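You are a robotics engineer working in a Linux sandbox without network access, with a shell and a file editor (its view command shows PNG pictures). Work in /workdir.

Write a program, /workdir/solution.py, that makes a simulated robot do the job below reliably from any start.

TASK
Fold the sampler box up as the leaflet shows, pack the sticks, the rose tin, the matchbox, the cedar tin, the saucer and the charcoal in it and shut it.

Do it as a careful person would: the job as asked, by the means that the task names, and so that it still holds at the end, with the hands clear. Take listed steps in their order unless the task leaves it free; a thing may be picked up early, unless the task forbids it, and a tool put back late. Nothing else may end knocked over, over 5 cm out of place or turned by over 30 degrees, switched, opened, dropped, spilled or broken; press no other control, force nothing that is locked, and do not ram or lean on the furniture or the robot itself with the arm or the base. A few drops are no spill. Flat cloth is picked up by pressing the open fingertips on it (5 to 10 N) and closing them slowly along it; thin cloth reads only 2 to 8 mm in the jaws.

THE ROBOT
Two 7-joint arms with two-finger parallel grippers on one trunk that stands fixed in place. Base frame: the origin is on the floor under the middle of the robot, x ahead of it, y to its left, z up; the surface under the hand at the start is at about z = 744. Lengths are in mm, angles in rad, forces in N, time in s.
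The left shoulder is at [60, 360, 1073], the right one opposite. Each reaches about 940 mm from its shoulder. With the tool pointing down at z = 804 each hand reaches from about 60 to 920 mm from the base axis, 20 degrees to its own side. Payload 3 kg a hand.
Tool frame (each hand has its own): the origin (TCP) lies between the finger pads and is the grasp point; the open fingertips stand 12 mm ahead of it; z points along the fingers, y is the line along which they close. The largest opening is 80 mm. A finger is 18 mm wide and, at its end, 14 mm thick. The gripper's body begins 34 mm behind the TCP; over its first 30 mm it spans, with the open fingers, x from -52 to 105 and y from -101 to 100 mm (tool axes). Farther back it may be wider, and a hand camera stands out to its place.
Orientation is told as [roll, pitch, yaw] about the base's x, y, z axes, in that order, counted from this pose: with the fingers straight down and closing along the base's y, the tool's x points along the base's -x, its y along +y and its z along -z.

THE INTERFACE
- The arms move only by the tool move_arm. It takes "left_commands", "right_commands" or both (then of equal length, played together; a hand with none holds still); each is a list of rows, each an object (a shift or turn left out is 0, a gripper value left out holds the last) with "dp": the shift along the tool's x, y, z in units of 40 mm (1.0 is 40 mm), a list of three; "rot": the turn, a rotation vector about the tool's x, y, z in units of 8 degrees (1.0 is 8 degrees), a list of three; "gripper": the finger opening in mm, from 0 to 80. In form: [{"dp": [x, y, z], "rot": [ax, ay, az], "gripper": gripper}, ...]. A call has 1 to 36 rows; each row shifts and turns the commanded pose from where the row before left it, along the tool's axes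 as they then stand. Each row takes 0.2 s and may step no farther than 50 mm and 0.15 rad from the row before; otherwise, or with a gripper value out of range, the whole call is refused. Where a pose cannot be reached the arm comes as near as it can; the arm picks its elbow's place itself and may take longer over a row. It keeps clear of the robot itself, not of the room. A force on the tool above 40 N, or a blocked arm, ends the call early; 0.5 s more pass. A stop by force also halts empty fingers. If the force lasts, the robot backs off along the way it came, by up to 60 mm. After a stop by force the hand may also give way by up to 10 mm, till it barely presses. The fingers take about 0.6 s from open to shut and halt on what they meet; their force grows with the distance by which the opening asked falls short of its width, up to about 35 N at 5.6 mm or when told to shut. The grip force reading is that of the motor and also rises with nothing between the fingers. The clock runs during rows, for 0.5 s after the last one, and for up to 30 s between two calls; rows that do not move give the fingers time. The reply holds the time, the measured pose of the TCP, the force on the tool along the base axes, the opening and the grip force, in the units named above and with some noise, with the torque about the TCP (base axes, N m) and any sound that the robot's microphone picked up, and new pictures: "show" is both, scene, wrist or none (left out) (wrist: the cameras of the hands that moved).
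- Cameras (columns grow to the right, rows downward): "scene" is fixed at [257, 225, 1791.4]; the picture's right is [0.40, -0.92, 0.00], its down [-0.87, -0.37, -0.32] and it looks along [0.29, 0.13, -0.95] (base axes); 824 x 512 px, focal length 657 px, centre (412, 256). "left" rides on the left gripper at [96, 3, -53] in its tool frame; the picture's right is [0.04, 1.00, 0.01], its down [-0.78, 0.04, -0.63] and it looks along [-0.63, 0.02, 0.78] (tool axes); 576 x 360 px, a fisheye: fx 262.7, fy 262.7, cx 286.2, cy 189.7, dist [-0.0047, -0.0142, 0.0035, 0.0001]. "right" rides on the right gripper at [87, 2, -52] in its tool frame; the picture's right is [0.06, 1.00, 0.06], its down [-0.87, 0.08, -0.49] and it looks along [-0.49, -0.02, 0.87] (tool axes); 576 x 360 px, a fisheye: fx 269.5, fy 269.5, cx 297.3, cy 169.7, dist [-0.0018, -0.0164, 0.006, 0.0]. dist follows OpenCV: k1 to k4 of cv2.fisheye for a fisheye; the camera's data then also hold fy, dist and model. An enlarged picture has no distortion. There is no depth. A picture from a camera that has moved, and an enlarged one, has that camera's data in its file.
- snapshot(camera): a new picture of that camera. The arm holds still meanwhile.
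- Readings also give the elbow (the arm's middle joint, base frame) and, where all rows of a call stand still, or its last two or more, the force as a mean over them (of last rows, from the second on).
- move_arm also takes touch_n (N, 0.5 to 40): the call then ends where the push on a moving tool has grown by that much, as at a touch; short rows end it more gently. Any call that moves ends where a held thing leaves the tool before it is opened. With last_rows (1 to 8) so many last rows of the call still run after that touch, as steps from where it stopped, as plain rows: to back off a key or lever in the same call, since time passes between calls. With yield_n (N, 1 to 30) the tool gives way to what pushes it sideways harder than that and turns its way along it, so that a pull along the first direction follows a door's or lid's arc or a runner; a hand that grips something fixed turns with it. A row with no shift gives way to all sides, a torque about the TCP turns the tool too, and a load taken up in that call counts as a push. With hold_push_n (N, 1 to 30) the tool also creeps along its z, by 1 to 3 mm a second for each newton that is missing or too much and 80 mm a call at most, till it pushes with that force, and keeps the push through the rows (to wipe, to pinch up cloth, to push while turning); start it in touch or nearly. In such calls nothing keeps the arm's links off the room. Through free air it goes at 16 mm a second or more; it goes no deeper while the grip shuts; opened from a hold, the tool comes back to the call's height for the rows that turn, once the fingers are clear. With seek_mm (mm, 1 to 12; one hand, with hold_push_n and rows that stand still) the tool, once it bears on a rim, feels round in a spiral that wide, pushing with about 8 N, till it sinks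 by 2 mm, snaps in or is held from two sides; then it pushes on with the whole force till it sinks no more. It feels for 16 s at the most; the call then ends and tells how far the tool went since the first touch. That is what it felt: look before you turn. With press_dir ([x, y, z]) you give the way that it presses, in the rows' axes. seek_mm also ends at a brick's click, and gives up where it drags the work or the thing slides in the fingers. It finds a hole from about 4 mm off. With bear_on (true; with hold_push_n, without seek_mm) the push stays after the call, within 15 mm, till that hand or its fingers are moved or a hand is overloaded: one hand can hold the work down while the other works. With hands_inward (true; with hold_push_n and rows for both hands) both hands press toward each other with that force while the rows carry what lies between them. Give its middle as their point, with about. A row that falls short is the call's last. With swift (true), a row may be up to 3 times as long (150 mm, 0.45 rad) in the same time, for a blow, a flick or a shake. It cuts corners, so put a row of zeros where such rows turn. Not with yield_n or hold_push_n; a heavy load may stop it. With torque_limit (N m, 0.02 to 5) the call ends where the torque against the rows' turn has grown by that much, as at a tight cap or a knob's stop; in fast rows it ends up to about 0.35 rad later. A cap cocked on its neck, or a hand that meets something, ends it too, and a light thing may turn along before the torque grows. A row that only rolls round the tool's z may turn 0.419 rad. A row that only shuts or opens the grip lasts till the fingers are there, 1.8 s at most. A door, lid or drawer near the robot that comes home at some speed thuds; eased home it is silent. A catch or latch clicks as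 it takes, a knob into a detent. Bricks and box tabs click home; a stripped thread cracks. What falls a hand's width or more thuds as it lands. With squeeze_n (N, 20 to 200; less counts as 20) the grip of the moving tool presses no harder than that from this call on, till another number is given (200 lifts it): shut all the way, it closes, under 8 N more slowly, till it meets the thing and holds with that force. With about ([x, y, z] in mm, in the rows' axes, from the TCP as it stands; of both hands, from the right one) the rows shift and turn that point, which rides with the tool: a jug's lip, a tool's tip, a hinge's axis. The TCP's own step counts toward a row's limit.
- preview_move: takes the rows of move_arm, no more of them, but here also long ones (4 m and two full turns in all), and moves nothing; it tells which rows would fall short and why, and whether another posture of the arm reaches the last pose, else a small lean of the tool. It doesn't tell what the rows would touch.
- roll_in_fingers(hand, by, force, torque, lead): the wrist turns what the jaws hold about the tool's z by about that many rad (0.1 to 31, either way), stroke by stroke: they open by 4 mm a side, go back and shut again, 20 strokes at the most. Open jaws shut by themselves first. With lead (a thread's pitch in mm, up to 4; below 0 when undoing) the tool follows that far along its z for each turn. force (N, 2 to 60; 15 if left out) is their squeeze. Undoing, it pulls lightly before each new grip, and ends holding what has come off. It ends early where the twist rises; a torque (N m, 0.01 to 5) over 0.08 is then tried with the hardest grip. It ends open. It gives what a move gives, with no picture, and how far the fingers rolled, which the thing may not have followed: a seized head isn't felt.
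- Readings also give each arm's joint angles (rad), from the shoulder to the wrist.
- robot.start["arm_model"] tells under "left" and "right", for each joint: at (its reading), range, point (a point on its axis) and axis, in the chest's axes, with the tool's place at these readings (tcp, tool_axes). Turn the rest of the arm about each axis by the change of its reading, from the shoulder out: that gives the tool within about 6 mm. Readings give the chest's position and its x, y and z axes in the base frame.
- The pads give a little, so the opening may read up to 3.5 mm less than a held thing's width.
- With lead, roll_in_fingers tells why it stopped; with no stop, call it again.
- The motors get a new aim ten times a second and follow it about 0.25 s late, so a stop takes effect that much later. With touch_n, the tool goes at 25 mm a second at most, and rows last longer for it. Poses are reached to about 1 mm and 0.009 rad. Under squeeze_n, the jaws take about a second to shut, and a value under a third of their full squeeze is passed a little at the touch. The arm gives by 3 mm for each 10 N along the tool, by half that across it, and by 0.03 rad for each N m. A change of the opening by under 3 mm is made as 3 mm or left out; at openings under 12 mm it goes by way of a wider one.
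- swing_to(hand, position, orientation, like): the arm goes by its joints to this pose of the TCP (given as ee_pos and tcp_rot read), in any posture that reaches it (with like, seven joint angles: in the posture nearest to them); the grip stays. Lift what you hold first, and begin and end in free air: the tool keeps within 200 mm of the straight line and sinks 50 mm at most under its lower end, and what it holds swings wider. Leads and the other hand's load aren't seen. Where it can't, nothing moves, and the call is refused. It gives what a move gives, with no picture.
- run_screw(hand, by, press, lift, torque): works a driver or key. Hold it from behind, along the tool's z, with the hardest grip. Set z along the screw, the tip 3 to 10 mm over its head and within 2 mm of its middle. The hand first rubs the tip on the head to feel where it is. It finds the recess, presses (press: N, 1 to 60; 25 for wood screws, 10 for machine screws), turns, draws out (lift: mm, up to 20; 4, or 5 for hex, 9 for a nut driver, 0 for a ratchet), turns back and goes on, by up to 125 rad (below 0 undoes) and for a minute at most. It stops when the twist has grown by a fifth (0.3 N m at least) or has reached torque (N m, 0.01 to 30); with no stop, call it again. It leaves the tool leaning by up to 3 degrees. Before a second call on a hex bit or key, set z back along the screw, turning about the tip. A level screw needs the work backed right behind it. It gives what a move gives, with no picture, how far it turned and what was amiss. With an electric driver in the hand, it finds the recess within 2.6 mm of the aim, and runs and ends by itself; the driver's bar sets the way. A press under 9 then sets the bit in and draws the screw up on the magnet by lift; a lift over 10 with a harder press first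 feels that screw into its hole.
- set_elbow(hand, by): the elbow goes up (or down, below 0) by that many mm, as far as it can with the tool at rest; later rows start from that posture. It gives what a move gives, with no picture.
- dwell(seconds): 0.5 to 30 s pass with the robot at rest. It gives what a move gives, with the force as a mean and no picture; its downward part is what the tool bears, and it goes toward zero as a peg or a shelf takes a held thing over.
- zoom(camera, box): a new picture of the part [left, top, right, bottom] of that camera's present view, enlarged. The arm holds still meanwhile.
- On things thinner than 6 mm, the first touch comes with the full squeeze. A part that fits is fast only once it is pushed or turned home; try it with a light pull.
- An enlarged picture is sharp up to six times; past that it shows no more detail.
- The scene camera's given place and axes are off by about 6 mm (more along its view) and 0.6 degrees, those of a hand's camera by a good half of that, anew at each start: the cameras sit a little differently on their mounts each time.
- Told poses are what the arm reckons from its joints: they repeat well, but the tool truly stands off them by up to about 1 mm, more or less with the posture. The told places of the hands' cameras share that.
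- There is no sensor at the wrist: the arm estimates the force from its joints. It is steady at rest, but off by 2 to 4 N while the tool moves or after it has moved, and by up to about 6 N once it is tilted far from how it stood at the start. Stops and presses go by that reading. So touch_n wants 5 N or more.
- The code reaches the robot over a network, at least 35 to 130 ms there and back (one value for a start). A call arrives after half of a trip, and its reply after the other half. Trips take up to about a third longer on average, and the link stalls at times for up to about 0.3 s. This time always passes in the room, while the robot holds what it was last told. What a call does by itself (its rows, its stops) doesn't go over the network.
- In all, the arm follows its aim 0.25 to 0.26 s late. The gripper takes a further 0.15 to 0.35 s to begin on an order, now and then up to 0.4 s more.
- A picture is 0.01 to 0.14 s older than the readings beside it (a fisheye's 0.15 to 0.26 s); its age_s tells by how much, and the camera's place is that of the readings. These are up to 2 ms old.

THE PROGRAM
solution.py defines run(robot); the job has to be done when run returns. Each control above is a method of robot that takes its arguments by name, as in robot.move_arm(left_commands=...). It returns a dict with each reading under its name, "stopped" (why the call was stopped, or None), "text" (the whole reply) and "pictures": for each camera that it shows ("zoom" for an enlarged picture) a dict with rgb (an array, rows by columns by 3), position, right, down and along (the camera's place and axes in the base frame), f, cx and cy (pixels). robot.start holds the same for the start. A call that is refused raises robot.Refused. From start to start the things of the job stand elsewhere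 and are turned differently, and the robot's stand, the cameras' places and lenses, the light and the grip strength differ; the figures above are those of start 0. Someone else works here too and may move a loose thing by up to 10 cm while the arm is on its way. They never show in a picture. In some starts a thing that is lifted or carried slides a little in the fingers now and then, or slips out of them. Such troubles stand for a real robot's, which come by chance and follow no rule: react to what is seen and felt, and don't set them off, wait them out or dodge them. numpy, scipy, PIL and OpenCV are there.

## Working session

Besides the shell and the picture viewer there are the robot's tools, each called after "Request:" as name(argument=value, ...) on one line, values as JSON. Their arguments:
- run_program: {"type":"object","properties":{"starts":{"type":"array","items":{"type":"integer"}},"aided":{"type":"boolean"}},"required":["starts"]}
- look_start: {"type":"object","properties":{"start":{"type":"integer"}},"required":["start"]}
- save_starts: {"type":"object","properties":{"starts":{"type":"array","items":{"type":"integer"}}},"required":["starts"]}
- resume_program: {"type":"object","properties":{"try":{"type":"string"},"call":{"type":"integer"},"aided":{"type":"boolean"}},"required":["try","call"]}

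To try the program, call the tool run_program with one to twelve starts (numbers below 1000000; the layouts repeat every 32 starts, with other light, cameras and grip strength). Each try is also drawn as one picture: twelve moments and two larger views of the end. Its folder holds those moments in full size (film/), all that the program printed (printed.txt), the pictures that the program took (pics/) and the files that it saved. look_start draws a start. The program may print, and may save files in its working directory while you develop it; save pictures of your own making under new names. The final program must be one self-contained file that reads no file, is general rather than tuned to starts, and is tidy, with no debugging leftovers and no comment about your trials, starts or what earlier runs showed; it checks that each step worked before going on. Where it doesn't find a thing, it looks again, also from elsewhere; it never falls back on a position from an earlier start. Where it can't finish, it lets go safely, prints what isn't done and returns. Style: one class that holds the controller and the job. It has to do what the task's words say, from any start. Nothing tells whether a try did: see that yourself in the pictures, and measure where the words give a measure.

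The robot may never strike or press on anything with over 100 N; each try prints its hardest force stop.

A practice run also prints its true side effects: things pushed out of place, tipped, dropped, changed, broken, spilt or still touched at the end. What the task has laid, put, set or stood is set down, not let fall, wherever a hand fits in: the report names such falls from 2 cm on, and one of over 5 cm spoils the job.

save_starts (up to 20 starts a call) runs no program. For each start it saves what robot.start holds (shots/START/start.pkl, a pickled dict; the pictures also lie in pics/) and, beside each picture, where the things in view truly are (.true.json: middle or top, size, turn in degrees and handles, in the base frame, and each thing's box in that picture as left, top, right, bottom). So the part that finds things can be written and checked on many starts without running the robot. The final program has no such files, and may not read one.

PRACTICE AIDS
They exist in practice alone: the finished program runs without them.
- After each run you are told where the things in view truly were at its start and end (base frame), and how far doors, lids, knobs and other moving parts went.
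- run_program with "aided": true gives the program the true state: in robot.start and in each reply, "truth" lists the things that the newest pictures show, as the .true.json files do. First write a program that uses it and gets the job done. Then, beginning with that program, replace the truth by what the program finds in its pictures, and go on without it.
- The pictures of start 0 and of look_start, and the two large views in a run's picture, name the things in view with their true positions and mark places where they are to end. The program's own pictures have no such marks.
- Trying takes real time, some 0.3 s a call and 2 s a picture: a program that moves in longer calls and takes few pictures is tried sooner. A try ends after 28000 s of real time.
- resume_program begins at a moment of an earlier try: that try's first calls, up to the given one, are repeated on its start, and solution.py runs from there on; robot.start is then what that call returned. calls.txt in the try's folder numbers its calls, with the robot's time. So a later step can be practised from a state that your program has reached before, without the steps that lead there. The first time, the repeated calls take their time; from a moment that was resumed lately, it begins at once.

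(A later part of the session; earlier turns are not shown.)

```bash
cd /workdir && cat src/e_job.py
```

```text
# ---------------------------------------------------------------------------------------------
# The job
# ---------------------------------------------------------------------------------------------

# Ways of the fingers round an ear. The longer a crease is held, the less it springs back.
BACK_EAR_WAY = [(121, 123), (70, 119), (52, 105), (45, 82), (52, 68), *[(62, 59)] * 8, (45, 82), (45, 120)]
FRONT_EAR_WAY = [(121, 123), (70, 119), (52, 105), (45, 82), (52, 68), *[(60, 59)] * 3, (45, 82), (45, 120)]
LEANING_EAR_WAY = [(136, 122), (86, 118), (61, 100), (59, 78), (61, 100), (76, 135)]
WORK_SPACE = 160                        # from the leaflet's right end; any farther left, the left hand gets among other things
FREED = 90                              # the room that is gained on the table as the front wall is rolled up
SWING_HEIGHT = 160                      # a swinging hand may sink by 50 mm and must still clear the box


class Setback(Exception):
    """A move or a step did not go as it should."""


class BoxJob:
    """Moves the two arms, keeps track of the box and the things, and does the job."""

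    def __init__(self, robot):
        self.robot = robot
        self.reading = robot.start
        self.arms = {hand: arm_of(robot.start, hand) for hand in HANDS}
        self.aim = {hand: self.measured(hand) for hand in HANDS}
        self.jaws = {hand: 80.0 for hand in HANDS}
        self.errors = {name: np.zeros(6) for name in (*HANDS, 'scene')}
        self.palettes = {name: [vec(0, 0.03), vec(0.12, 0.28)] for name in self.errors}
        self.holds = dict.fromkeys(HANDS)       # per hand: what it holds, and the TCP's height and the opening as it took it
        self.box = None
        self.loose = [name for name in HINGES if name != 'wall top']        # the hinges that are measured
        self.edge = None                        # a point on the table's edge, and the yaw across the table
        self.leaflet = None                     # its right end, along that edge
        self.station = None                     # the box's place of work, along that edge
        self.leeway = 0                         # how much farther to the right there is room for it
        self.clicks = 0                         # how many tabs have been heard to go home
        self.things = {}                        # those still to be packed, where they were last seen
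        self.astray = {}                        # those to be looked for where they left the hand
        self.tried = []                         # the places and yaws of grasps that came to nothing
        self.packed = {}                        # those in their places, in the box frame

    # ----- Moving -----------------------------------------------------------------------------

    def measured(self, hand):
        axes = Rotation.from_euler('xyz', self.reading[hand + '_tcp_rot']).as_matrix() @ DOWN
        return vec(*self.reading[hand + '_ee_pos']), axes

    def joints(self, hand):
        return vec(*self.reading[hand + '_joint angles'])

    def opening(self, hand):
        return self.reading[hand + '_grip_width']

    def force(self, hand):
        return vec(*self.reading[hand + '_wrist_force'])

    def to_base(self, point):
        return vec(self.box['x'], self.box['y'], self.box['z']) + rz(self.box['yaw']) @ vec(*point)

    def to_box(self, point):
        return rz(-self.box['yaw']) @ (point - self.to_base((0, 0, 0)))

    def pose(self, point, turned, at=(0, 0, TIP), grip=None):
        """The pose that puts the tool's point `at` on a point of the box frame.

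        `turned` is the turn, in the box's axes, from fingers down and closing along Y.
        """
        axes = rz(self.box['yaw']) @ turned @ DOWN
        return self.to_base(point) - axes @ vec(*at), axes, grip

    def move(self, left=(), right=(), stride=40, twist=8, hold=0, **options):
        """Leads one hand or both through their poses, in rows of at most `stride` and `twist`."""
        ways = {hand: way for hand, way in zip(HANDS, (left, right)) if way}
        tracks = {hand: [(*self.aim[hand], self.jaws[hand])] for hand in ways}
        for goals in zip(*ways.values()):
            count = max(steps_between(tracks[hand][-1], goal, stride, twist) for hand, goal in zip(ways, goals))
            for hand, goal in zip(ways, goals):
                last = tracks[hand][-1]
                widen = 0 if goal[2] is None else goal[2] - last[2]
                tracks[hand] += [(*between(last, goal, k / count), last[2] + widen * k / count)
                                 for k in range(1, count + 1)]
        moving = [hand for hand, track in tracks.items() if any((row[0] != track[0][0]).any() for row in track)]
        if 'right' in moving:
            self.keep_off_wall(tracks['right'])
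        for track in tracks.values():
            track += track[-1:] * hold
        while len(track) > 1:
            rows = {}
            for hand, track in tracks.items():
                rows[hand + '_commands'] = [
                    dict(dp=(a[1].T @ (b[0] - a[0]) / 40).tolist(), rot=(np.degrees(rotvec(a[1].T @ b[1])) / 8).tolist(),
                         gripper=float(np.clip(b[2], 0, 80))) for a, b in zip(track, track[1:37])]
                del track[:len(rows[hand + '_commands'])]
                self.aim[hand], self.jaws[hand] = track[0][:2], track[0][2]
            self.reading = self.robot.move_arm(**rows, **options)
            self.clicks += self.reading['text'].count('click')
            stopped = self.reading['stopped']
            short = [hand for hand in moving if self.fell_short(hand)]
            for hand in HANDS if stopped else short:
                self.aim[hand] = self.measured(hand)
            if stopped and 'left the tool' in stopped:
                if any(self.holds[hand] and self.opening(hand) < 1.2 or self.carries(hand) for hand in ways):
                    raise Setback('something slipped out of the fingers')
                return self.move(**{hand: way[-1:] for hand, way in ways.items()},
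                                 stride=stride, twist=twist, hold=hold, **options)
            if stopped and 'touch_n' in options:
                break
            if stopped or short:
                raise Setback(stopped or f'the {short[0]} hand fell short')
        return self.reading

    def keep_off_wall(self, poses):
        """Raises the right elbow first, where following the poses would swing it out to the wall."""
        arm = self.arms['right']
        for _ in range(4):
            postures = [self.joints('right')[None]]
            for pose in poses[2::3] + poses[-1:]:
                postures.append(solve(arm, postures[-1], pose, 3)[0])
            room = off_wall(arm, balls(arm, np.vstack(postures)), 3)
            if room.min() > min(0, room[0] - 0.05):
                return
            self.reading = self.robot.set_elbow(hand='right', by=20)
        raise Setback('the right elbow would meet the wall')

    def carries(self, hand):
        return bool(self.holds[hand]) and self.holds[hand][0] in THINGS

    def fell_short(self, hand):
        miss = np.linalg.norm(self.measured(hand)[0] - self.aim[hand][0])
        return hand + ' hand out of reach' in self.reading['text'] or miss > 4 + np.linalg.norm(self.force(hand)) / 2

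    def go(self, hand, *poses, **options):
        return self.move(**{hand: poses}, **options)

    def shifted(self, hand, shift):
        """The hand's aim, shifted along the box's axes."""
        return self.aim[hand][0] + rz(self.box['yaw']) @ vec(*shift), self.aim[hand][1], None

    def grip(self, hand, opening, hold=2, **options):
        self.jaws[hand] = opening
        self.go(hand, self.shifted(hand, (0, 0, 0)), hold=hold, **options)
        return self.opening(hand)

    def touch(self, hand, pose, force=8, stride=4):
        """Goes toward the pose, slowly; tells whether the hand met something on the way."""
        return bool(self.go(hand, pose, stride=stride, touch_n=force)['stopped'])

    def close_on(self, hand, name, width, most=None, squeeze=200):
        before = self.jaws[hand]
        found = self.grip(hand, 0, squeeze_n=squeeze)
        if not max(width - 5, width / 2) < found < (most or 1.1 * width + 2.5):
            self.release(hand, before - found)
            raise Setback(f'the {name} is not between the fingers')
        self.holds[hand] = name, self.measured(hand)[0][2], found

    def pinch(self, hand, name, width, pose, *later):
        """Takes a wall of the box between the fingers, unless they hold it already."""
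        if self.holds[hand]:
            return
        self.travel(hand, backed(pose, 45), pose, *later)
        self.go(hand, backed(pose, 35, width + 24), hold=1)
        if self.touch(hand, pose, 12, 5):
            raise Setback(f'the fingers struck the {name}')
        self.close_on(hand, name, width)

    def release(self, hand, widen=25):
        if self.carries(hand):
            self.lose(self.holds[hand][0], self.measured(hand)[0])
        self.holds[hand] = None
        self.grip(hand, min(self.opening(hand) + widen, 80), hold=1, squeeze_n=200)

    def travel(self, hand, *poses, beside=None, height=SWING_HEIGHT):
        """Brings the hand above the first pose, in a posture from which it can follow them all.

        `beside` is a pose that the other hand is to take meanwhile.
        """
        lifted = raised(self.aim[hand], max(self.box['z'] + height - self.aim[hand][0][2], 0))
        if np.linalg.norm(self.in_open(lifted)[0] - self.aim[hand][0]) > 5:
            self.go(hand, lifted, self.in_open(lifted))
        route = self.route(poses, height)
        position, axes = between(self.aim[hand], route[0], 0.5)
        detour = self.within_reach(hand, (vec(380, position[1], self.box['z'] + 280), axes, None))
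        if not self.swing(hand, route, beside) and not (self.swing(hand, [detour]) and self.swing(hand, route, beside)):
            raise Setback(f'the {hand} arm has no posture for the next move')
        if np.linalg.norm(route[1][0] - route[0][0]) > 1:
            self.go(hand, route[1])

    def swing(self, hand, route, beside=None):
        """Swings the arm to the route's first pose; tells whether there was a way to it, clear of the walls."""
        for posture, _ in self.postures(hand, route, beside)[:12]:
            passed = forward(self.arms[hand], np.linspace(self.joints(hand), posture, 16)[2:])
            if self.leaflet is not None and self.wall_gap(zip(*passed[:2])) < 0:
                continue
            with suppress(self.robot.Refused):
                self.reading = self.robot.swing_to(
                    hand=hand, position=route[0][0].tolist(), like=posture.tolist(),
                    orientation=Rotation.from_matrix(route[0][1] @ DOWN).as_euler('xyz').tolist())
                self.aim[hand] = route[0][:2]
                if self.reading['stopped'] or self.fell_short(hand):
                    self.aim[hand] = self.measured(hand)
                    raise Setback(f'the {hand} arm was stopped on its way')
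                return True
        return False

    def postures(self, hand, route, beside=None):
        other = balls(self.arms[OTHER[hand]], self.joints(OTHER[hand])[None], beside)
        return good_postures(self.arms[hand], self.joints(hand), route, other)

    def route(self, poses, height=SWING_HEIGHT):
        above = raised(poses[0], max(self.box['z'] + height - poses[0][0][2], 0))
        return [self.in_open(above), above, *poses]

    def in_open(self, pose):
        """The nearest pose at that height where the hand may turn without meeting the leaflet or a wall."""
        if self.leaflet is None:
            return raised(pose, 0)
        depth, along, height = self.on_table(pose[0])
        depth = min(depth, LEAFLET_FOOT - 115 + LEAFLET_SLOPE * height, TABLE_DEPTH - 140)
        return self.table_point(depth, max(along, self.leaflet - TABLE_END + 140), height), pose[1], None

    def walls(self, margin=6):
        """The wall behind the table, the wall at its right end, and the leaflet."""
        walls = [[(-1, 0, 0, -TABLE_DEPTH)], [(0, 1, 0, self.leaflet - TABLE_END)],
                 [(-0.84, 0, 0.84 * LEAFLET_SLOPE, -0.84 * LEAFLET_FOOT), (0, -1, 0, -self.leaflet), (0, 0, 1, 270)]]
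        return [placed(wall + vec(0, 0, 0, margin), self.edge[0], rz(self.edge[1])) for wall in walls]

    def wall_gap(self, poses):
        return least_gap(np.vstack([pose[0] + BODY_POINTS @ pose[1].T for pose in poses]), self.walls())

    def ease(self, hand, poses):
        """How comfortably the arm can follow the poses, clear of the walls: 1 is ample, 0 is not at all."""
        room = self.wall_gap(poses)
        return min(self.reach_ease(hand, poses), room / 15) if room > 0 else 0

    def reach_ease(self, hand, poses):
        if min(spare_reach(self.arms[hand], pose) for pose in poses) < 5:
            return 0
        postures = good_postures(self.arms[hand], self.joints(hand), self.route(poses))
        return max((worst for _, worst in postures[:3]), default=0)

    def park(self, hand):
        place = vec(380, 540 if hand == 'left' else -300, self.box['z'] + 250)
        wall = self.arms[hand]['wall']
        pose = self.within_reach(hand, (place + wall[:3] * max(0, 200 + wall[3] - wall[:3] @ place), DOWN, None))
        if np.linalg.norm(self.aim[hand][0] - pose[0]) > 10:
            self.travel(hand, pose)

    def within_reach(self, hand, pose):
        """A pose in free air, brought nearer to the shoulder or farther from it as need be."""
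        away = (pose[0] - self.arms[hand]['point'][0]) * (1, 1, 0)
        poses = [(pose[0] + shift * away / np.linalg.norm(away), *pose[1:]) for shift in sorted(range(-500, 300, 5), key=abs)]
        return next((pose for pose in poses if 30 < spare_reach(self.arms[hand], pose) < 395), pose)

    def lean_to_reach(self, hand, pose_at, leans):
        """The smallest of the leans that brings pose_at(lean) in easy reach, or else nearest to it."""
        return min(leans, key=lambda lean: (max(abs(spare_reach(self.arms[hand], pose_at(lean)) - 207), 193), abs(lean)))

    # ----- Looking ----------------------------------------------------------------------------

    def hands_now(self):
        return [solid for hand in HANDS for solid in hand_solids(self.measured(hand), self.opening(hand))]

    def contents(self):
        return [dict(thing, foot=self.to_base(thing['foot']), yaw=thing['yaw'] + self.box['yaw']) for thing in self.packed.values()]

    def view(self, name, picture=None):
        """A picture, with what is needed to fit the box to it."""
        picture = picture or self.robot.snapshot(camera=name)['pictures'][name]
        blockers = self.hands_now() + [thing_solid(thing, 3) for thing in self.contents() if self.box['back wall'] < 60]
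        palette = palette_of(corrected(picture, self.errors[name]), self.box, blockers, self.palettes[name])
        if self.leaflet is None or np.allclose(palette, self.palettes[name], atol=0.35 * math.dist(*self.palettes[name])):
            self.palettes[name] = palette
        return dict(picture, name=name, blockers=blockers, palette=self.palettes[name],
                    materials=materials(picture['rgb'], self.palettes[name]),
                    brightness=picture['rgb'][..., 1:].mean(2, dtype=np.float32))

    def look(self, *hands, expect=None, widely=False):
        """Measures the box anew. `expect` holds guesses for the hinges that have just been moved.

        Returns the share of the box's edges that are seen where they should be.
        """
        def fitted(hinges, trials, doubt):
            slack = dict(x=8, y=8, yaw=4, **{name: 15 if name in hinges else 2 for name in self.loose})
            box = search_box(self.cameras(views), self.box, trials, 0.12 if widely else 0.5)
            box, _, share = fit_box(views, box, slack, self.errors)
            return share - doubt, share, box

        self.box.update(expect or {})
        views = [self.view(hand) for hand in hands]
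        moved = [name for name in self.loose if widely or name in (expect or {})]
        fits = [fitted(moved, [], 0)]
        if moved:
            fits.append(fitted(moved, hinge_trials(moved), 0.02))
        if widely or best_of(*fits)[0] < 0.4:
            fits.append(fitted(self.loose, place_trials(self.loose), 0 if widely else 0.15))
        _, share, self.box = best_of(*fits)
        return share

    def cameras(self, views):
        return [corrected(view, self.errors[view['name']]) for view in views]

    def require(self, name, low, high=180):
        if not low <= self.box[name] <= high:
            raise Setback(f'the {name} stands at {self.box[name]:.0f} degrees')

    def review(self):
        """Looks at the whole box from above, without counting on what was known of it."""
        for shift in (0, 60, -60):
            known, before = self.box, self.to_base((0, 0, 0))
            for hand, y, yaw in (('left', 230, -90), ('right', -110, 90)):
                self.travel(hand, self.within_reach(hand, self.pose((-20, y + shift, 270), rz(yaw))), height=270)
            self.move(*[[raised(self.aim[hand], 0, 80)] for hand in HANDS], hold=1)
            if self.look(*HANDS, widely=True) < 0.4:
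                self.box = known
            elif np.linalg.norm(self.to_box(before)) < 30:
                return
        raise Setback('the box is not seen well enough')

    def on_table(self, points):
        """Points of the base frame as depth behind the table's edge, way along it to the left, and height."""
        return (points - self.edge[0]) @ rz(self.edge[1])

    def table_point(self, depth, along, height=0):
        return self.edge[0] + rz(self.edge[1]) @ vec(depth, along, height)

    def from_edge(self, point=(0, 0, 0)):
        """How far a point of the box frame lies behind the table's edge."""
        return self.on_table(self.to_base(point))[0]

    def locate_blank(self):
        for shift in (150, 150, -300):
            pictures = {name: self.robot.snapshot(camera=name)['pictures'][name] for name in self.errors}
            score, self.box = best_of(*[find_blank(picture, 742) for picture in pictures.values()])
            if score > 0.33:
                views = [self.view(name, pictures[name]) for name in HANDS]
                self.box = fit_box(views, self.box, dict(x=30, y=30, z=6, yaw=3), self.errors, reaches=(45, 30, 20, 12, 8))[0]
                return
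            self.go('left', (self.aim['left'][0] + vec(0, shift, 0), self.aim['left'][1], None), hold=1)
        raise Setback('the blank is nowhere to be seen')

    def survey(self):
        """Finds the blank, the table's height and edge, and how the hands' cameras really sit."""
        self.locate_blank()
        views = []
        for x, yaw, height in ((-70, 0, 150), (0, 90, 180), (10, 180, 150), (0, 90, 100)):
            for hand, y, sign in (('left', 200, -1), ('right', -130, 1)):
                self.travel(hand, self.within_reach(hand, self.pose((x, y, height), rz(sign * yaw))), height=100)
            self.reading = self.robot.dwell(seconds=0.5)
            views += [self.view(hand) for hand in HANDS]
        cameras = dict.fromkeys(HANDS, vec(4, 4, 4, 0.5, 0.5, 0.5))
        self.box = fit_box(views, self.box, dict(x=10, y=10, z=8, yaw=2), self.errors, cameras, (25, 14, 8, 4, 2))[0]
        self.go('left', self.pose((30, 200, 14), rz(-90), grip=0))
        if not self.touch('left', self.pose((30, 200, -8), rz(-90)), 7, 0.8):
            raise Setback('the table is not felt where it is seen')
        self.box['z'] = self.measured('left')[0][2] - TIP - CARD
        self.go('left', self.pose((30, 200, 100), rz(-90)))
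        self.box, self.errors, share = fit_box(views, self.box, dict(x=5, y=5, yaw=1), self.errors, cameras)
        support, *self.edge = find_table_edge(self.cameras(views[2:6]), self.box)
        if share < 0.5 or support < 20:
            raise Setback('the blank or the edge of the table is not seen well enough')
        self.leaflet = find_leaflet(self.cameras(views), self.edge)
        self.arms['right']['wall'], = self.walls()[1]
        self.station = self.on_table(self.to_base((0, 0, 0)))[1]
        self.shift_station(50, WORK_SPACE + FREED)

    def shift_station(self, most, bound):
        """Takes the place of work to the right: toward the middle between the arms, and within bounds."""
        shift = max(np.clip(self.table_point(95, self.station)[1] - 100, 0, most), self.station - self.leaflet - bound)
        self.station -= shift
        return shift
```

```bash
cd /workdir && cat src/a_model.py src/d_things.py
```

```text
"""Folds the sampler box, packs it and shuts it.

Lengths are in mm and angles in degrees, joint angles aside. The box frame has its origin on the
table under the middle of the box's floor, X across the table away from the robot, Y toward the
lid and Z up. "Near" and "far" name the two sides as the robot sees them.
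"""
import math
from contextlib import suppress
from functools import partial
from itertools import islice, product

import cv2
import numpy as np
from scipy.optimize import minimize
from scipy.spatial.transform import Rotation

HANDS = ('left', 'right')
OTHER = {'left': 'right', 'right': 'left'}
DOWN = np.diag([-1.0, 1.0, -1.0])       # tool axes at roll = pitch = yaw = 0
TIP = 12.0                              # fingertips ahead of the TCP
CARD = 3.0                              # thickness of the card
TABLE_DEPTH = 520.0                     # from the table's edge to the wall behind it
TABLE_END = 410.0                       # from the leaflet's right end to the wall on the right
LEAFLET_FOOT = 316.0                    # from the table's edge to the leaflet, which leans back
LEAFLET_SLOPE = 0.65


# ---------------------------------------------------------------------------------------------
# Geometry
# ---------------------------------------------------------------------------------------------

def vec(*values):
    return np.array(values, float)


def cos(degrees):
    return math.cos(math.radians(degrees))


def sin(degrees):
    return math.sin(math.radians(degrees))


def turn(axis, degrees):
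    """Rotation matrix about a unit axis."""
    x, y, z = axis
    c, s = cos(degrees), sin(degrees)
    k = 1 - c
    return np.array([[c + x * x * k, x * y * k - z * s, x * z * k + y * s],
                     [y * x * k + z * s, c + y * y * k, y * z * k - x * s],
                     [z * x * k - y * s, z * y * k + x * s, c + z * z * k]])


def rx(degrees):
    return turn((1, 0, 0), degrees)


def ry(degrees):
    return turn((0, 1, 0), degrees)


def rz(degrees):
    return turn((0, 0, 1), degrees)


def rotvec(matrix):
    return Rotation.from_matrix(matrix).as_rotvec()


def rotation(vector):
    return Rotation.from_rotvec(vector).as_matrix()


def bearing(way):
    return math.degrees(math.atan2(way[1], way[0]))


def wrap(degrees, period=360):
    return (degrees + period / 2) % period - period / 2


def best_of(*entries):
    return max(entries, key=lambda entry: entry[0])


def prism(outline, bottom, top):
    """Half spaces (normal, offset) of a convex prism; the first is its top."""
    points = np.array(outline, float)
    planes = [(0, 0, 1, top), (0, 0, -1, -bottom)]
    for a, b in zip(points, np.roll(points, -1, 0)):
        normal = vec(b[1] - a[1], a[0] - b[0]) / np.linalg.norm(b - a)
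        normal *= np.sign(normal @ (a - points.mean(0)))
        planes.append((*normal, 0, normal @ a))
    return np.array(planes)


def block(x0, x1, y0, y1, z0, z1):
    return prism([(x0, y0), (x1, y0), (x1, y1), (x0, y1)], z0, z1)


def placed(planes, position, axes):
    normals = planes[:, :3] @ axes.T
    return np.c_[normals, planes[:, 3] + normals @ position]


def least_gap(points, solids):
    """About how near the points come to the solids; below zero where one is inside."""
    return min((planes[:, :3] @ points.T - planes[:, 3:]).max(0).min() for planes in solids)


def cast(origin, rays, solids):
    """For each ray, the first solid that it meets (-1 for none), the face through which, and how far away."""
    first = np.full(len(rays), -1)
    face = np.zeros(len(rays), int)
    depth = np.full(len(rays), np.inf)
    for index, planes in enumerate(solids):
        slope = planes[:, :3] @ rays.T + 1e-12
        reach = (planes[:, 3] - planes[:, :3] @ origin)[:, None] / slope
        entries = np.where(slope < 0, reach, -np.inf)
        entry = entries.max(0)
        hit = (entry < np.where(slope > 0, reach, np.inf).min(0)) & (entry > 0) & (entry < depth)
        first[hit], face[hit], depth[hit] = index, entries[:, hit].argmax(0), entry[hit]
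    return first, face, depth


# ---------------------------------------------------------------------------------------------
# The blank
# ---------------------------------------------------------------------------------------------

def both_sides(half):
    return half + [(-x, y) for x, y in reversed(half)]


def cut_pattern():
    """name: (parent, a point on the hinge, the way outward from it, outline), parents first."""
    panels = {
        'floor': (None, (0, 0), (0, 1), both_sides([(86.5, -86.5), (86.5, 86.5)])),
        'front wall': ('floor', (0, -86.5), (0, -1), both_sides([(87.8, -135.6), (87.8, -86.5)])),
        'wall top': ('front wall', (0, -135.6), (0, -1), both_sides([(83.7, -142.5), (83.7, -135.6)])),
        'inner wall': ('wall top', (0, -142.5), (0, -1), both_sides([(80.8, -190), (83.7, -142.5)])),
        'back wall': ('floor', (0, 86.5), (0, 1), both_sides([(86.5, 86.5), (86.5, 135.5)])),
        'lid': ('back wall', (0, 135.5), (0, 1), both_sides([(82.2, 135.5), (82.2, 299)])),
        'flap': ('lid', (0, 299), (0, 1), both_sides([(77.5, 299), (65.7, 339.5)])),
    }
    for side, sign in (('near', -1), ('far', 1)):
        for name, parent, hinge, outward, outline in (
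                ('side', 'floor', (86.5, 0), (1, 0), [(86.5, -83.2), (135.5, -83.2), (135.5, 83.2), (86.5, 83.2)]),
                ('front ear', side + ' side', (0, -83.2), (0, -1),
                 [(89.6, -83.2), (133.5, -83.2), (133.5, -123.5), (123.5, -143.5), (89.6, -143.5)]),
                ('back ear', side + ' side', (0, 83.2), (0, 1),
                 [(89.6, 83.2), (133.5, 83.2), (133.5, 120), (123.5, 140), (89.6, 140)]),
                ('wing', 'lid', (82.2, 0), (1, 0),
                 [(82.2, 142), (90.3, 143.5), (98.4, 149), (106.8, 158.5), (115, 171), (123, 186.5),
                  (123, 276.2), (82.2, 292)])):
            panels[f'{side} {name}'] = (parent, (sign * hinge[0], hinge[1]), (sign * outward[0], outward[1]),
                                        [(sign * x, y) for x, y in outline])
    return panels


PANELS = cut_pattern()
HINGES = list(PANELS)[1:]
LOCKED = ['front wall', 'wall top', 'inner wall', 'near side', 'far side', 'near front ear', 'far front ear']
SLOTS = [[(sign * 29.5, -82.4), (sign * 66, -82.4), (sign * 66, -77.9), (sign * 29.5, -77.9)] for sign in (-1, 1)]
TABS = [[(sign * 30, -190), (sign * 65.3, -190), (sign * 63.5, -193), (sign * 32, -193)] for sign in (-1, 1)]
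# Pieces as a camera sees them: (panel, outline, bottom, top, whether the top face is white).
PIECES = ([(name, panel[3], 0, CARD, True) for name, panel in PANELS.items()]
          + [('inner wall', tab, 0, CARD, True) for tab in TABS]
          + [('floor', slot, CARD, CARD + 0.05, False) for slot in SLOTS])
PIECE_SOLIDS = [prism(*piece[1:4]) for piece in PIECES]


def panel_frames(box):
    """Where each panel is in the base frame, for a box state as flat_box gives it."""
    frames = {'floor': (vec(box['x'], box['y'], box['z'] + box['lift']), rz(box['yaw']) @ rx(box['pitch']) @ ry(box['roll']))}
    for name in HINGES:
        parent, hinge, outward, _ = PANELS[name]
        position, axes = frames[parent]
        pivot = vec(*hinge, CARD / 2)
        fold = turn((outward[1], -outward[0], 0), box[name])
        frames[name] = position + axes @ (pivot - fold @ pivot), axes @ fold
    return frames


def edge_samples(spacing=5.0):
    """Points along all cut edges of the flat blank, with their directions and their pieces."""
    points, directions, pieces = [], [], []
    for index, (_, outline, bottom, top, white) in enumerate(PIECES):
        for z in (top, bottom) if white else (top,):
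            corners = np.array([(x, y, z) for x, y in outline])
            for a, b in zip(corners, np.roll(corners, -1, 0)):
                count = int(np.linalg.norm(b - a) / spacing)
                points += [a + (b - a) * (k + 0.5) / count for k in range(count)]
                directions += [(b - a) / np.linalg.norm(b - a)] * count
                pieces += [index] * count
    return np.array(points), np.array(directions), np.array(pieces)


EDGE_POINTS, EDGE_DIRECTIONS, EDGE_PIECES = edge_samples()


def edges_at(box, chosen=slice(None)):
    """The chosen edge samples and their directions in the base frame."""
    frames = panel_frames(box)
    position = np.array([frames[piece[0]][0] for piece in PIECES])[EDGE_PIECES[chosen]]
    axes = np.array([frames[piece[0]][1] for piece in PIECES])[EDGE_PIECES[chosen]]
    return (position + np.einsum('nij,nj->ni', axes, EDGE_POINTS[chosen]),
            np.einsum('nij,nj->ni', axes, EDGE_DIRECTIONS[chosen]))


def on_lid(wall, lid, along, out):
    """A point near the lid's middle line, in the box frame, where back wall and lid have these slopes."""
    return (15, 86.5 + 49 * cos(wall) + along * cos(lid) + out * sin(lid),
            1.5 + 49 * sin(wall) + along * sin(lid) - out * cos(lid))


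def flat_box(x, y, z, yaw):
    return dict(x=x, y=y, z=z, yaw=yaw, **dict.fromkeys(['lift', 'pitch', 'roll', *HINGES], 0.0))


# ---------------------------------------------------------------------------------------------
# The things to pack
# ---------------------------------------------------------------------------------------------

# name: (length, width and height; length and width of the frame or rim on top; tint against the card's white)
THINGS = {
    'sticks': ((115, 26, 20), (107.4, 21.2), (0.15, 0.75)),
    'rose tin': ((48, 48, 22), (44.6, 44.6), (0.32, -0.08)),
    'matchbox': ((53, 36, 16), (48.8, 29.5), (0.44, 0.47)),
    'cedar tin': ((48, 48, 22), (44.6, 44.6), (-0.25, 0.23)),
    'saucer': ((48, 48, 16), (41.3, 41.3), (0.0, 0.0)),
    'charcoal': ((52, 34, 20), (47.9, 27.9), (-0.23, -0.37)),
}
# name: (X and Y in the box; yaw; how far beside that place it is lowered, clear of its neighbours).
# The places leave room for the fingers, and for the wings and the flap that come down later.
PLACES = {
    'sticks': ((-2, 63), 0, (0, -5)),
    'rose tin': ((-53, 9), 21, (1, -4)),
    'matchbox': ((45, 18), 140, (-4, -5)),
    'cedar tin': ((-4, 1), 5, (3, -9)),
    'saucer': ((-29, -44), 73, (1, -4)),
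    'charcoal': ((33, -42), 90, (2, -4)),
}
SURE, LIKELY = 0.70, 0.55               # scores of a match


def is_round(thing):
    return thing['size'][0] == thing['size'][1]


def squared(thing, twist):
    """The hand's yaw against the thing's, once the closing jaws have turned the thing square to them."""
    if is_round(thing):
        return twist
    return twist - wrap(twist - 90 * (abs(wrap(twist, 180)) > bearing(thing['size'][1::-1])), 180)


def outline_of(thing, margin=0):
    """The thing's corners around its own middle, counterclockwise, in the base frame's axes."""
    half = vec(*thing['size'][:2]) / 2 + margin
    corners = [(cos(a), sin(a)) for a in range(0, 360, 10)] if is_round(thing) else [(1, 1), (-1, 1), (-1, -1), (1, -1)]
    return corners * half @ rz(thing['yaw'])[:2, :2].T


def rim_of(thing):
    """Points all along the thing's outline, around its foot."""
    corners = np.pad(outline_of(thing), ((0, 0), (0, 1)))
    shares = np.arange(0, 1, 1 if is_round(thing) else 0.05)
    return np.concatenate([corners + share * (np.roll(corners, 1, 0) - corners) for share in shares])


def thing_solid(thing, margin=0):
    return placed(prism(outline_of(thing, margin), 0, thing['size'][2] + margin), thing['foot'], np.eye(3))


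def gap_to(thing, points):
    """How far points of the base frame are from the thing, seen from above."""
    local = (points[..., :2] - thing['foot'][:2]) @ rz(thing['yaw'])[:2, :2]
    if is_round(thing):
        return np.linalg.norm(local, axis=-1) - thing['size'][0] / 2
    return np.linalg.norm(np.maximum(abs(local) - vec(*thing['size'][:2]) / 2, 0), axis=-1)


def colour_maps(camera, table_height, solids):
    """The camera with maps of how far away table and solids are, and of how much each pixel has each thing's colour."""
    white, wood = camera['palette']
    tints = np.float32([tint for _, _, tint in THINGS.values()] + [wood - white, (0.7, -0.15)])
    tints[0, 1] = tints[-2, 1] + 0.24       # the sticks are told from the table by being yellower
    distance = ((tint_of(log_colour(camera['rgb'], 1.0))[:, :, None] - np.float32(white) - tints) ** 2).sum(-1)
    weights = (distance + 0.004) ** -2.0
    likeness = dict(zip(THINGS, (weights / weights.sum(-1, keepdims=True)).transpose(2, 0, 1).copy()))
    pixels, sight = pixel_grid(camera, 3)
    maps = np.zeros(camera['rgb'].shape, np.float32)
    maps[pixels[:, 1], pixels[:, 0]] = np.transpose(cast(camera['position'], sight, [vec((0, 0, 1, table_height)), *solids]))
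    solid, _, depth = cv2.split(cv2.dilate(np.minimum(maps, 2000), np.ones((3, 3))))
    likeness['saucer'][solid > 0] = np.nan  # it is as white as the card, the leaflet and the hands
    return dict(camera, likeness=likeness, depth=cv2.erode(depth, np.ones((5, 5))), colour=log_colour(camera['rgb']))


def seen_at(camera, image, points):
    """What a map of the camera's holds where it shows these points; NaN where they are hidden."""
    pixels = project(camera, points)
    values = sample(image, pixels)
    values[sample(camera['depth'], pixels) + 8 < np.linalg.norm(points - camera['position'], axis=-1)] = np.nan
    return values


def find_thing(camera, name, middle, span, allowed):
    """Best match (score, thing) for a thing that lies flat within span of middle, where allowed(points) holds."""
    size, cell = THINGS[name][0], 2.0
    half = int(size[0] / 2 / cell) + 12
    steps = np.arange(-span - half * cell, span + half * cell + 1, cell)
    grid = middle + np.stack([*np.meshgrid(steps, steps), np.full((len(steps),) * 2, size[2] / 2)], -1)
    like = np.nan_to_num(seen_at(camera, camera['likeness'][name], grid), nan=0.15)
    feet = grid[half:-half, half:-half] - vec(0, 0, size[2] / 2)
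    things = [dict(name=name, size=size, yaw=yaw) for yaw in range(0, 1 if size[0] == size[1] else 180, 5)]

    def pattern(thing):
        shapes = np.zeros((3, 2 * half + 1, 2 * half + 1), np.float32)
        for shape, margin in zip(shapes, (0, 7, 17)):
            cv2.fillPoly(shape, [np.int32(16 * (outline_of(thing, margin) / cell + half))], 1.0, shift=4)
        ring = shapes[2] - shapes[1]
        return shapes[0] / shapes[0].sum() - 1.5 * ring / ring.sum()

    scores = np.array([cv2.matchTemplate(like, pattern(thing), cv2.TM_CCORR) for thing in things]) * allowed(feet)
    best = (0.0, None)
    for _ in range(3):
        if best[0] < SURE and scores.max() > 0.05:
            k, row, column = np.unravel_index(scores.argmax(), scores.shape)
            score, thing = fit_thing([camera], dict(things[k], foot=feet[row, column]), twist=(0, 0, 50), count=400)
            best = best_of(best, (score - 0.1 + scores.max() / 6, thing))
            scores[:, gap_to(thing, feet) < 20] = 0
    return best


def shape_of(name):
    """Points around a thing's middle: those that fill it, and those along its edges and the frame on its top.

    The latter come with their directions and with the normals of the two faces that meet there.
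    """
    size, frame, _ = THINGS[name]
    up = vec(0, 0, 1)
    filling = lattice(*[np.linspace(-0.42, 0.42, int(side / 9) + 1) * side for side in size])
    edges = []
    for outline, face in ((size, up), (size, -up), (frame, up)):
        corners = np.pad(outline_of(dict(size=outline, yaw=0)), ((0, 0), (0, 1))) + face * size[2] / 2
        for a, b in zip(corners, np.roll(corners, -1, 0)):
            way, count = (b - a) / np.linalg.norm(b - a), max(1, int(np.linalg.norm(b - a) / 4))
            edges += [(a + (b - a) * (k + 0.5) / count, way, face, np.cross(way, up) if outline is size else up) for k in range(count)]
    return filling[gap_to(dict(size=size, yaw=0, foot=np.zeros(3)), filling) <= 0], np.array(edges).transpose(1, 0, 2)


def match_thing(camera, name, middles, axes, probe):
    """For many poses of a thing: how much its points have its colour, and how clear its edges are, `probe` to either side."""
    filling, edges = SHAPES[name]
    turned = axes.transpose(0, 2, 1)
    colour = seen_at(camera, camera['likeness'][name], middles[:, None] + filling @ turned)
    points, ways, *normals = edges[:, None] @ turned
    points = points + middles[:, None]
    toward = camera['position'] - points
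    toward /= np.linalg.norm(toward, axis=-1, keepdims=True)
    probe = np.cross(ways, toward) * max(probe, 1.2 * np.linalg.norm(camera['position'] - middles[0]) / camera['f'])
    on_edge = seen_at(camera, camera['colour'], points)
    contrast = sum(np.linalg.norm(sample(camera['colour'], project(camera, points + side * probe)) - on_edge, axis=-1)
                   for side in (-1, 1))
    contrast[(normals * toward).sum(-1).max(0) < 0.1] = np.nan
    return colour, contrast / (contrast + 0.25)


def fit_thing(cameras, thing, shift=(9, 9, 0), twist=(0, 0, 6), count=200):
    """Shifts and turns a thing, by about so much along and about the base's axes, till it matches the pictures.

    Returns the match's score and the thing.
    """
    chance = np.random.default_rng(0)
    middles = (thing['foot'] + vec(0, 0, thing['size'][2] / 2))[None]
    axes = (rz(thing['yaw']) @ thing.get('tilt', np.eye(3)))[None]
    for scale in np.geomspace(1, 0.3 / max(shift), 6 + count // 100):
        steps = scale * chance.normal(size=(2, count, 3)) * (np.arange(count) >= len(middles))[:, None]
        middles = np.resize(middles, (count, 3)) + steps[0] * shift
        axes = rotation(np.radians(steps[1] * twist)) @ np.resize(axes, (count, 3, 3))
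        probe = min(0.3 * scale * max(shift), 3)
        colour, clarity = map(np.hstack, zip(*[match_thing(camera, thing['name'], middles, axes, probe) for camera in cameras]))
        colour, clarity = np.nan_to_num(colour, nan=0.3).mean(1), np.nansum(clarity, 1) / (np.isfinite(clarity).sum(1) + 15)
        best = np.argsort(-clarity - (0.15 + scale) * colour)[:count // 20]
        middles, axes = middles[best], axes[best]
    return 0.1 + (clarity + colour / 6)[best[0]], standing(thing['name'], middles[0], axes[0])


def refit_thing(cameras, thing):
    """Like fit_thing, but a thing that is still in its place is believed more readily."""
    score, found = fit_thing(cameras, thing)
    return score + 0.1 * (math.dist(found['foot'], thing['foot']) < 7), found


def standing(name, middle, axes):
    """The thing in this pose or, where it doesn't lie flat, an upright block around it that is level across."""
    thing = dict(name=name, size=THINGS[name][0], yaw=0)
    yaw = bearing(axes[:, 0])
    if abs(axes[2, 2]) < cos(12):
        ways = [np.cross(axes[:, 2], (0, 0, 1))] if is_round(thing) else axes.T[vec(*thing['size']) < 60][::-1]
        yaw = bearing(min(ways, key=lambda way: max(abs(way[2]), 0.2))) - 90
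        tilt = rz(-yaw) @ axes
        rim = np.vstack([rim_of(thing) + vec(0, 0, side * thing['size'][2] / 2) for side in (-1, 1)])
        thing.update(size=tuple(np.ptp(rim @ tilt.T, axis=0)), tilt=tilt, aslant=abs(axes[2]).max() < cos(12))
    return dict(thing, yaw=yaw, foot=middle - vec(0, 0, thing['size'][2] / 2))


SHAPES = {name: shape_of(name) for name in THINGS}


def grain(rgb):
    """The direction of the edges at each pixel, as a vector of twice their angle, which light and shade leave alone."""
    colour = log_colour(rgb, 1.4)
    across, down = cv2.Sobel(colour, -1, 1, 0), cv2.Sobel(colour, -1, 0, 1)
    strength = (across ** 2 + down ** 2).sum(-1, keepdims=True) + 0.05
    return np.stack([(across ** 2 - down ** 2).sum(-1), (2 * across * down).sum(-1)], -1) / strength


def slide_of(camera, thing, jaw_axis, rgb):
    """How far a held thing has slid, level along the pads and upward, between its camera's picture and a later one."""
    half = vec(*thing['size'][:2]) / 2 + 1
    top = lattice(np.arange(-half[0], half[0] + 0.1), np.arange(-half[1], half[1] + 0.1), (thing['size'][2] - 12,))
    middle = thing['foot'] + vec(0, 0, 12)
    top = top @ rz(thing['yaw']).T
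    top = top[gap_to(thing, middle + top) < 1.5]
    then, now = np.nan_to_num(sample(grain(camera['rgb']), project(camera, middle + top[None]))), grain(rgb)
    ways = np.array([np.cross(jaw_axis, (0, 0, 1)), (0, 0, 1)])
    best = np.zeros(3)
    for trials, every in ((lattice(range(-12, 13), range(-14, 3), range(-12, 13, 3)), 7),
                          (lattice(*[np.arange(-1.2, 1.3, 0.4)] * 2, (-1.5, 0, 1.5)), 1)):
        trials = best + trials
        points = (middle + trials[:, :2] @ ways)[:, None] + top[::every] @ rotation(np.outer(np.radians(trials[:, 2]), jaw_axis))
        match = (np.nan_to_num(sample(now, project(camera, points))) * then[:, ::every]).sum((1, 2)) / (then[:, ::every] ** 2).sum()
        best = trials[(match - abs(trials) @ (0.004, 0.004, 0.003)).argmax()]
    return best, match.max()


def find_leaflet(cameras, edge):
    """How far along the table's edge, to the left, the leaflet's right end is."""
    along, height = np.meshgrid(np.arange(-520, 100, 2.0), np.arange(10, 130, 6.0))
    points = edge[0] + np.stack([LEAFLET_FOOT + LEAFLET_SLOPE * height, along, height], -1) @ rz(edge[1]).T
    papery = []
    for camera in cameras:
        pixels = project(camera, points)
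        free = cast(camera['position'], rays(camera, pixels).reshape(-1, 3), camera['blockers'])[0].reshape(along.shape) < 0
        papery += list(np.where(free, sample(camera['materials'], pixels)[..., :2].sum(-1) - 0.6, np.nan))
    return along[0, np.cumsum(np.nansum(papery, 0) / (np.isfinite(papery).sum(0) + 10)).argmin()]
```

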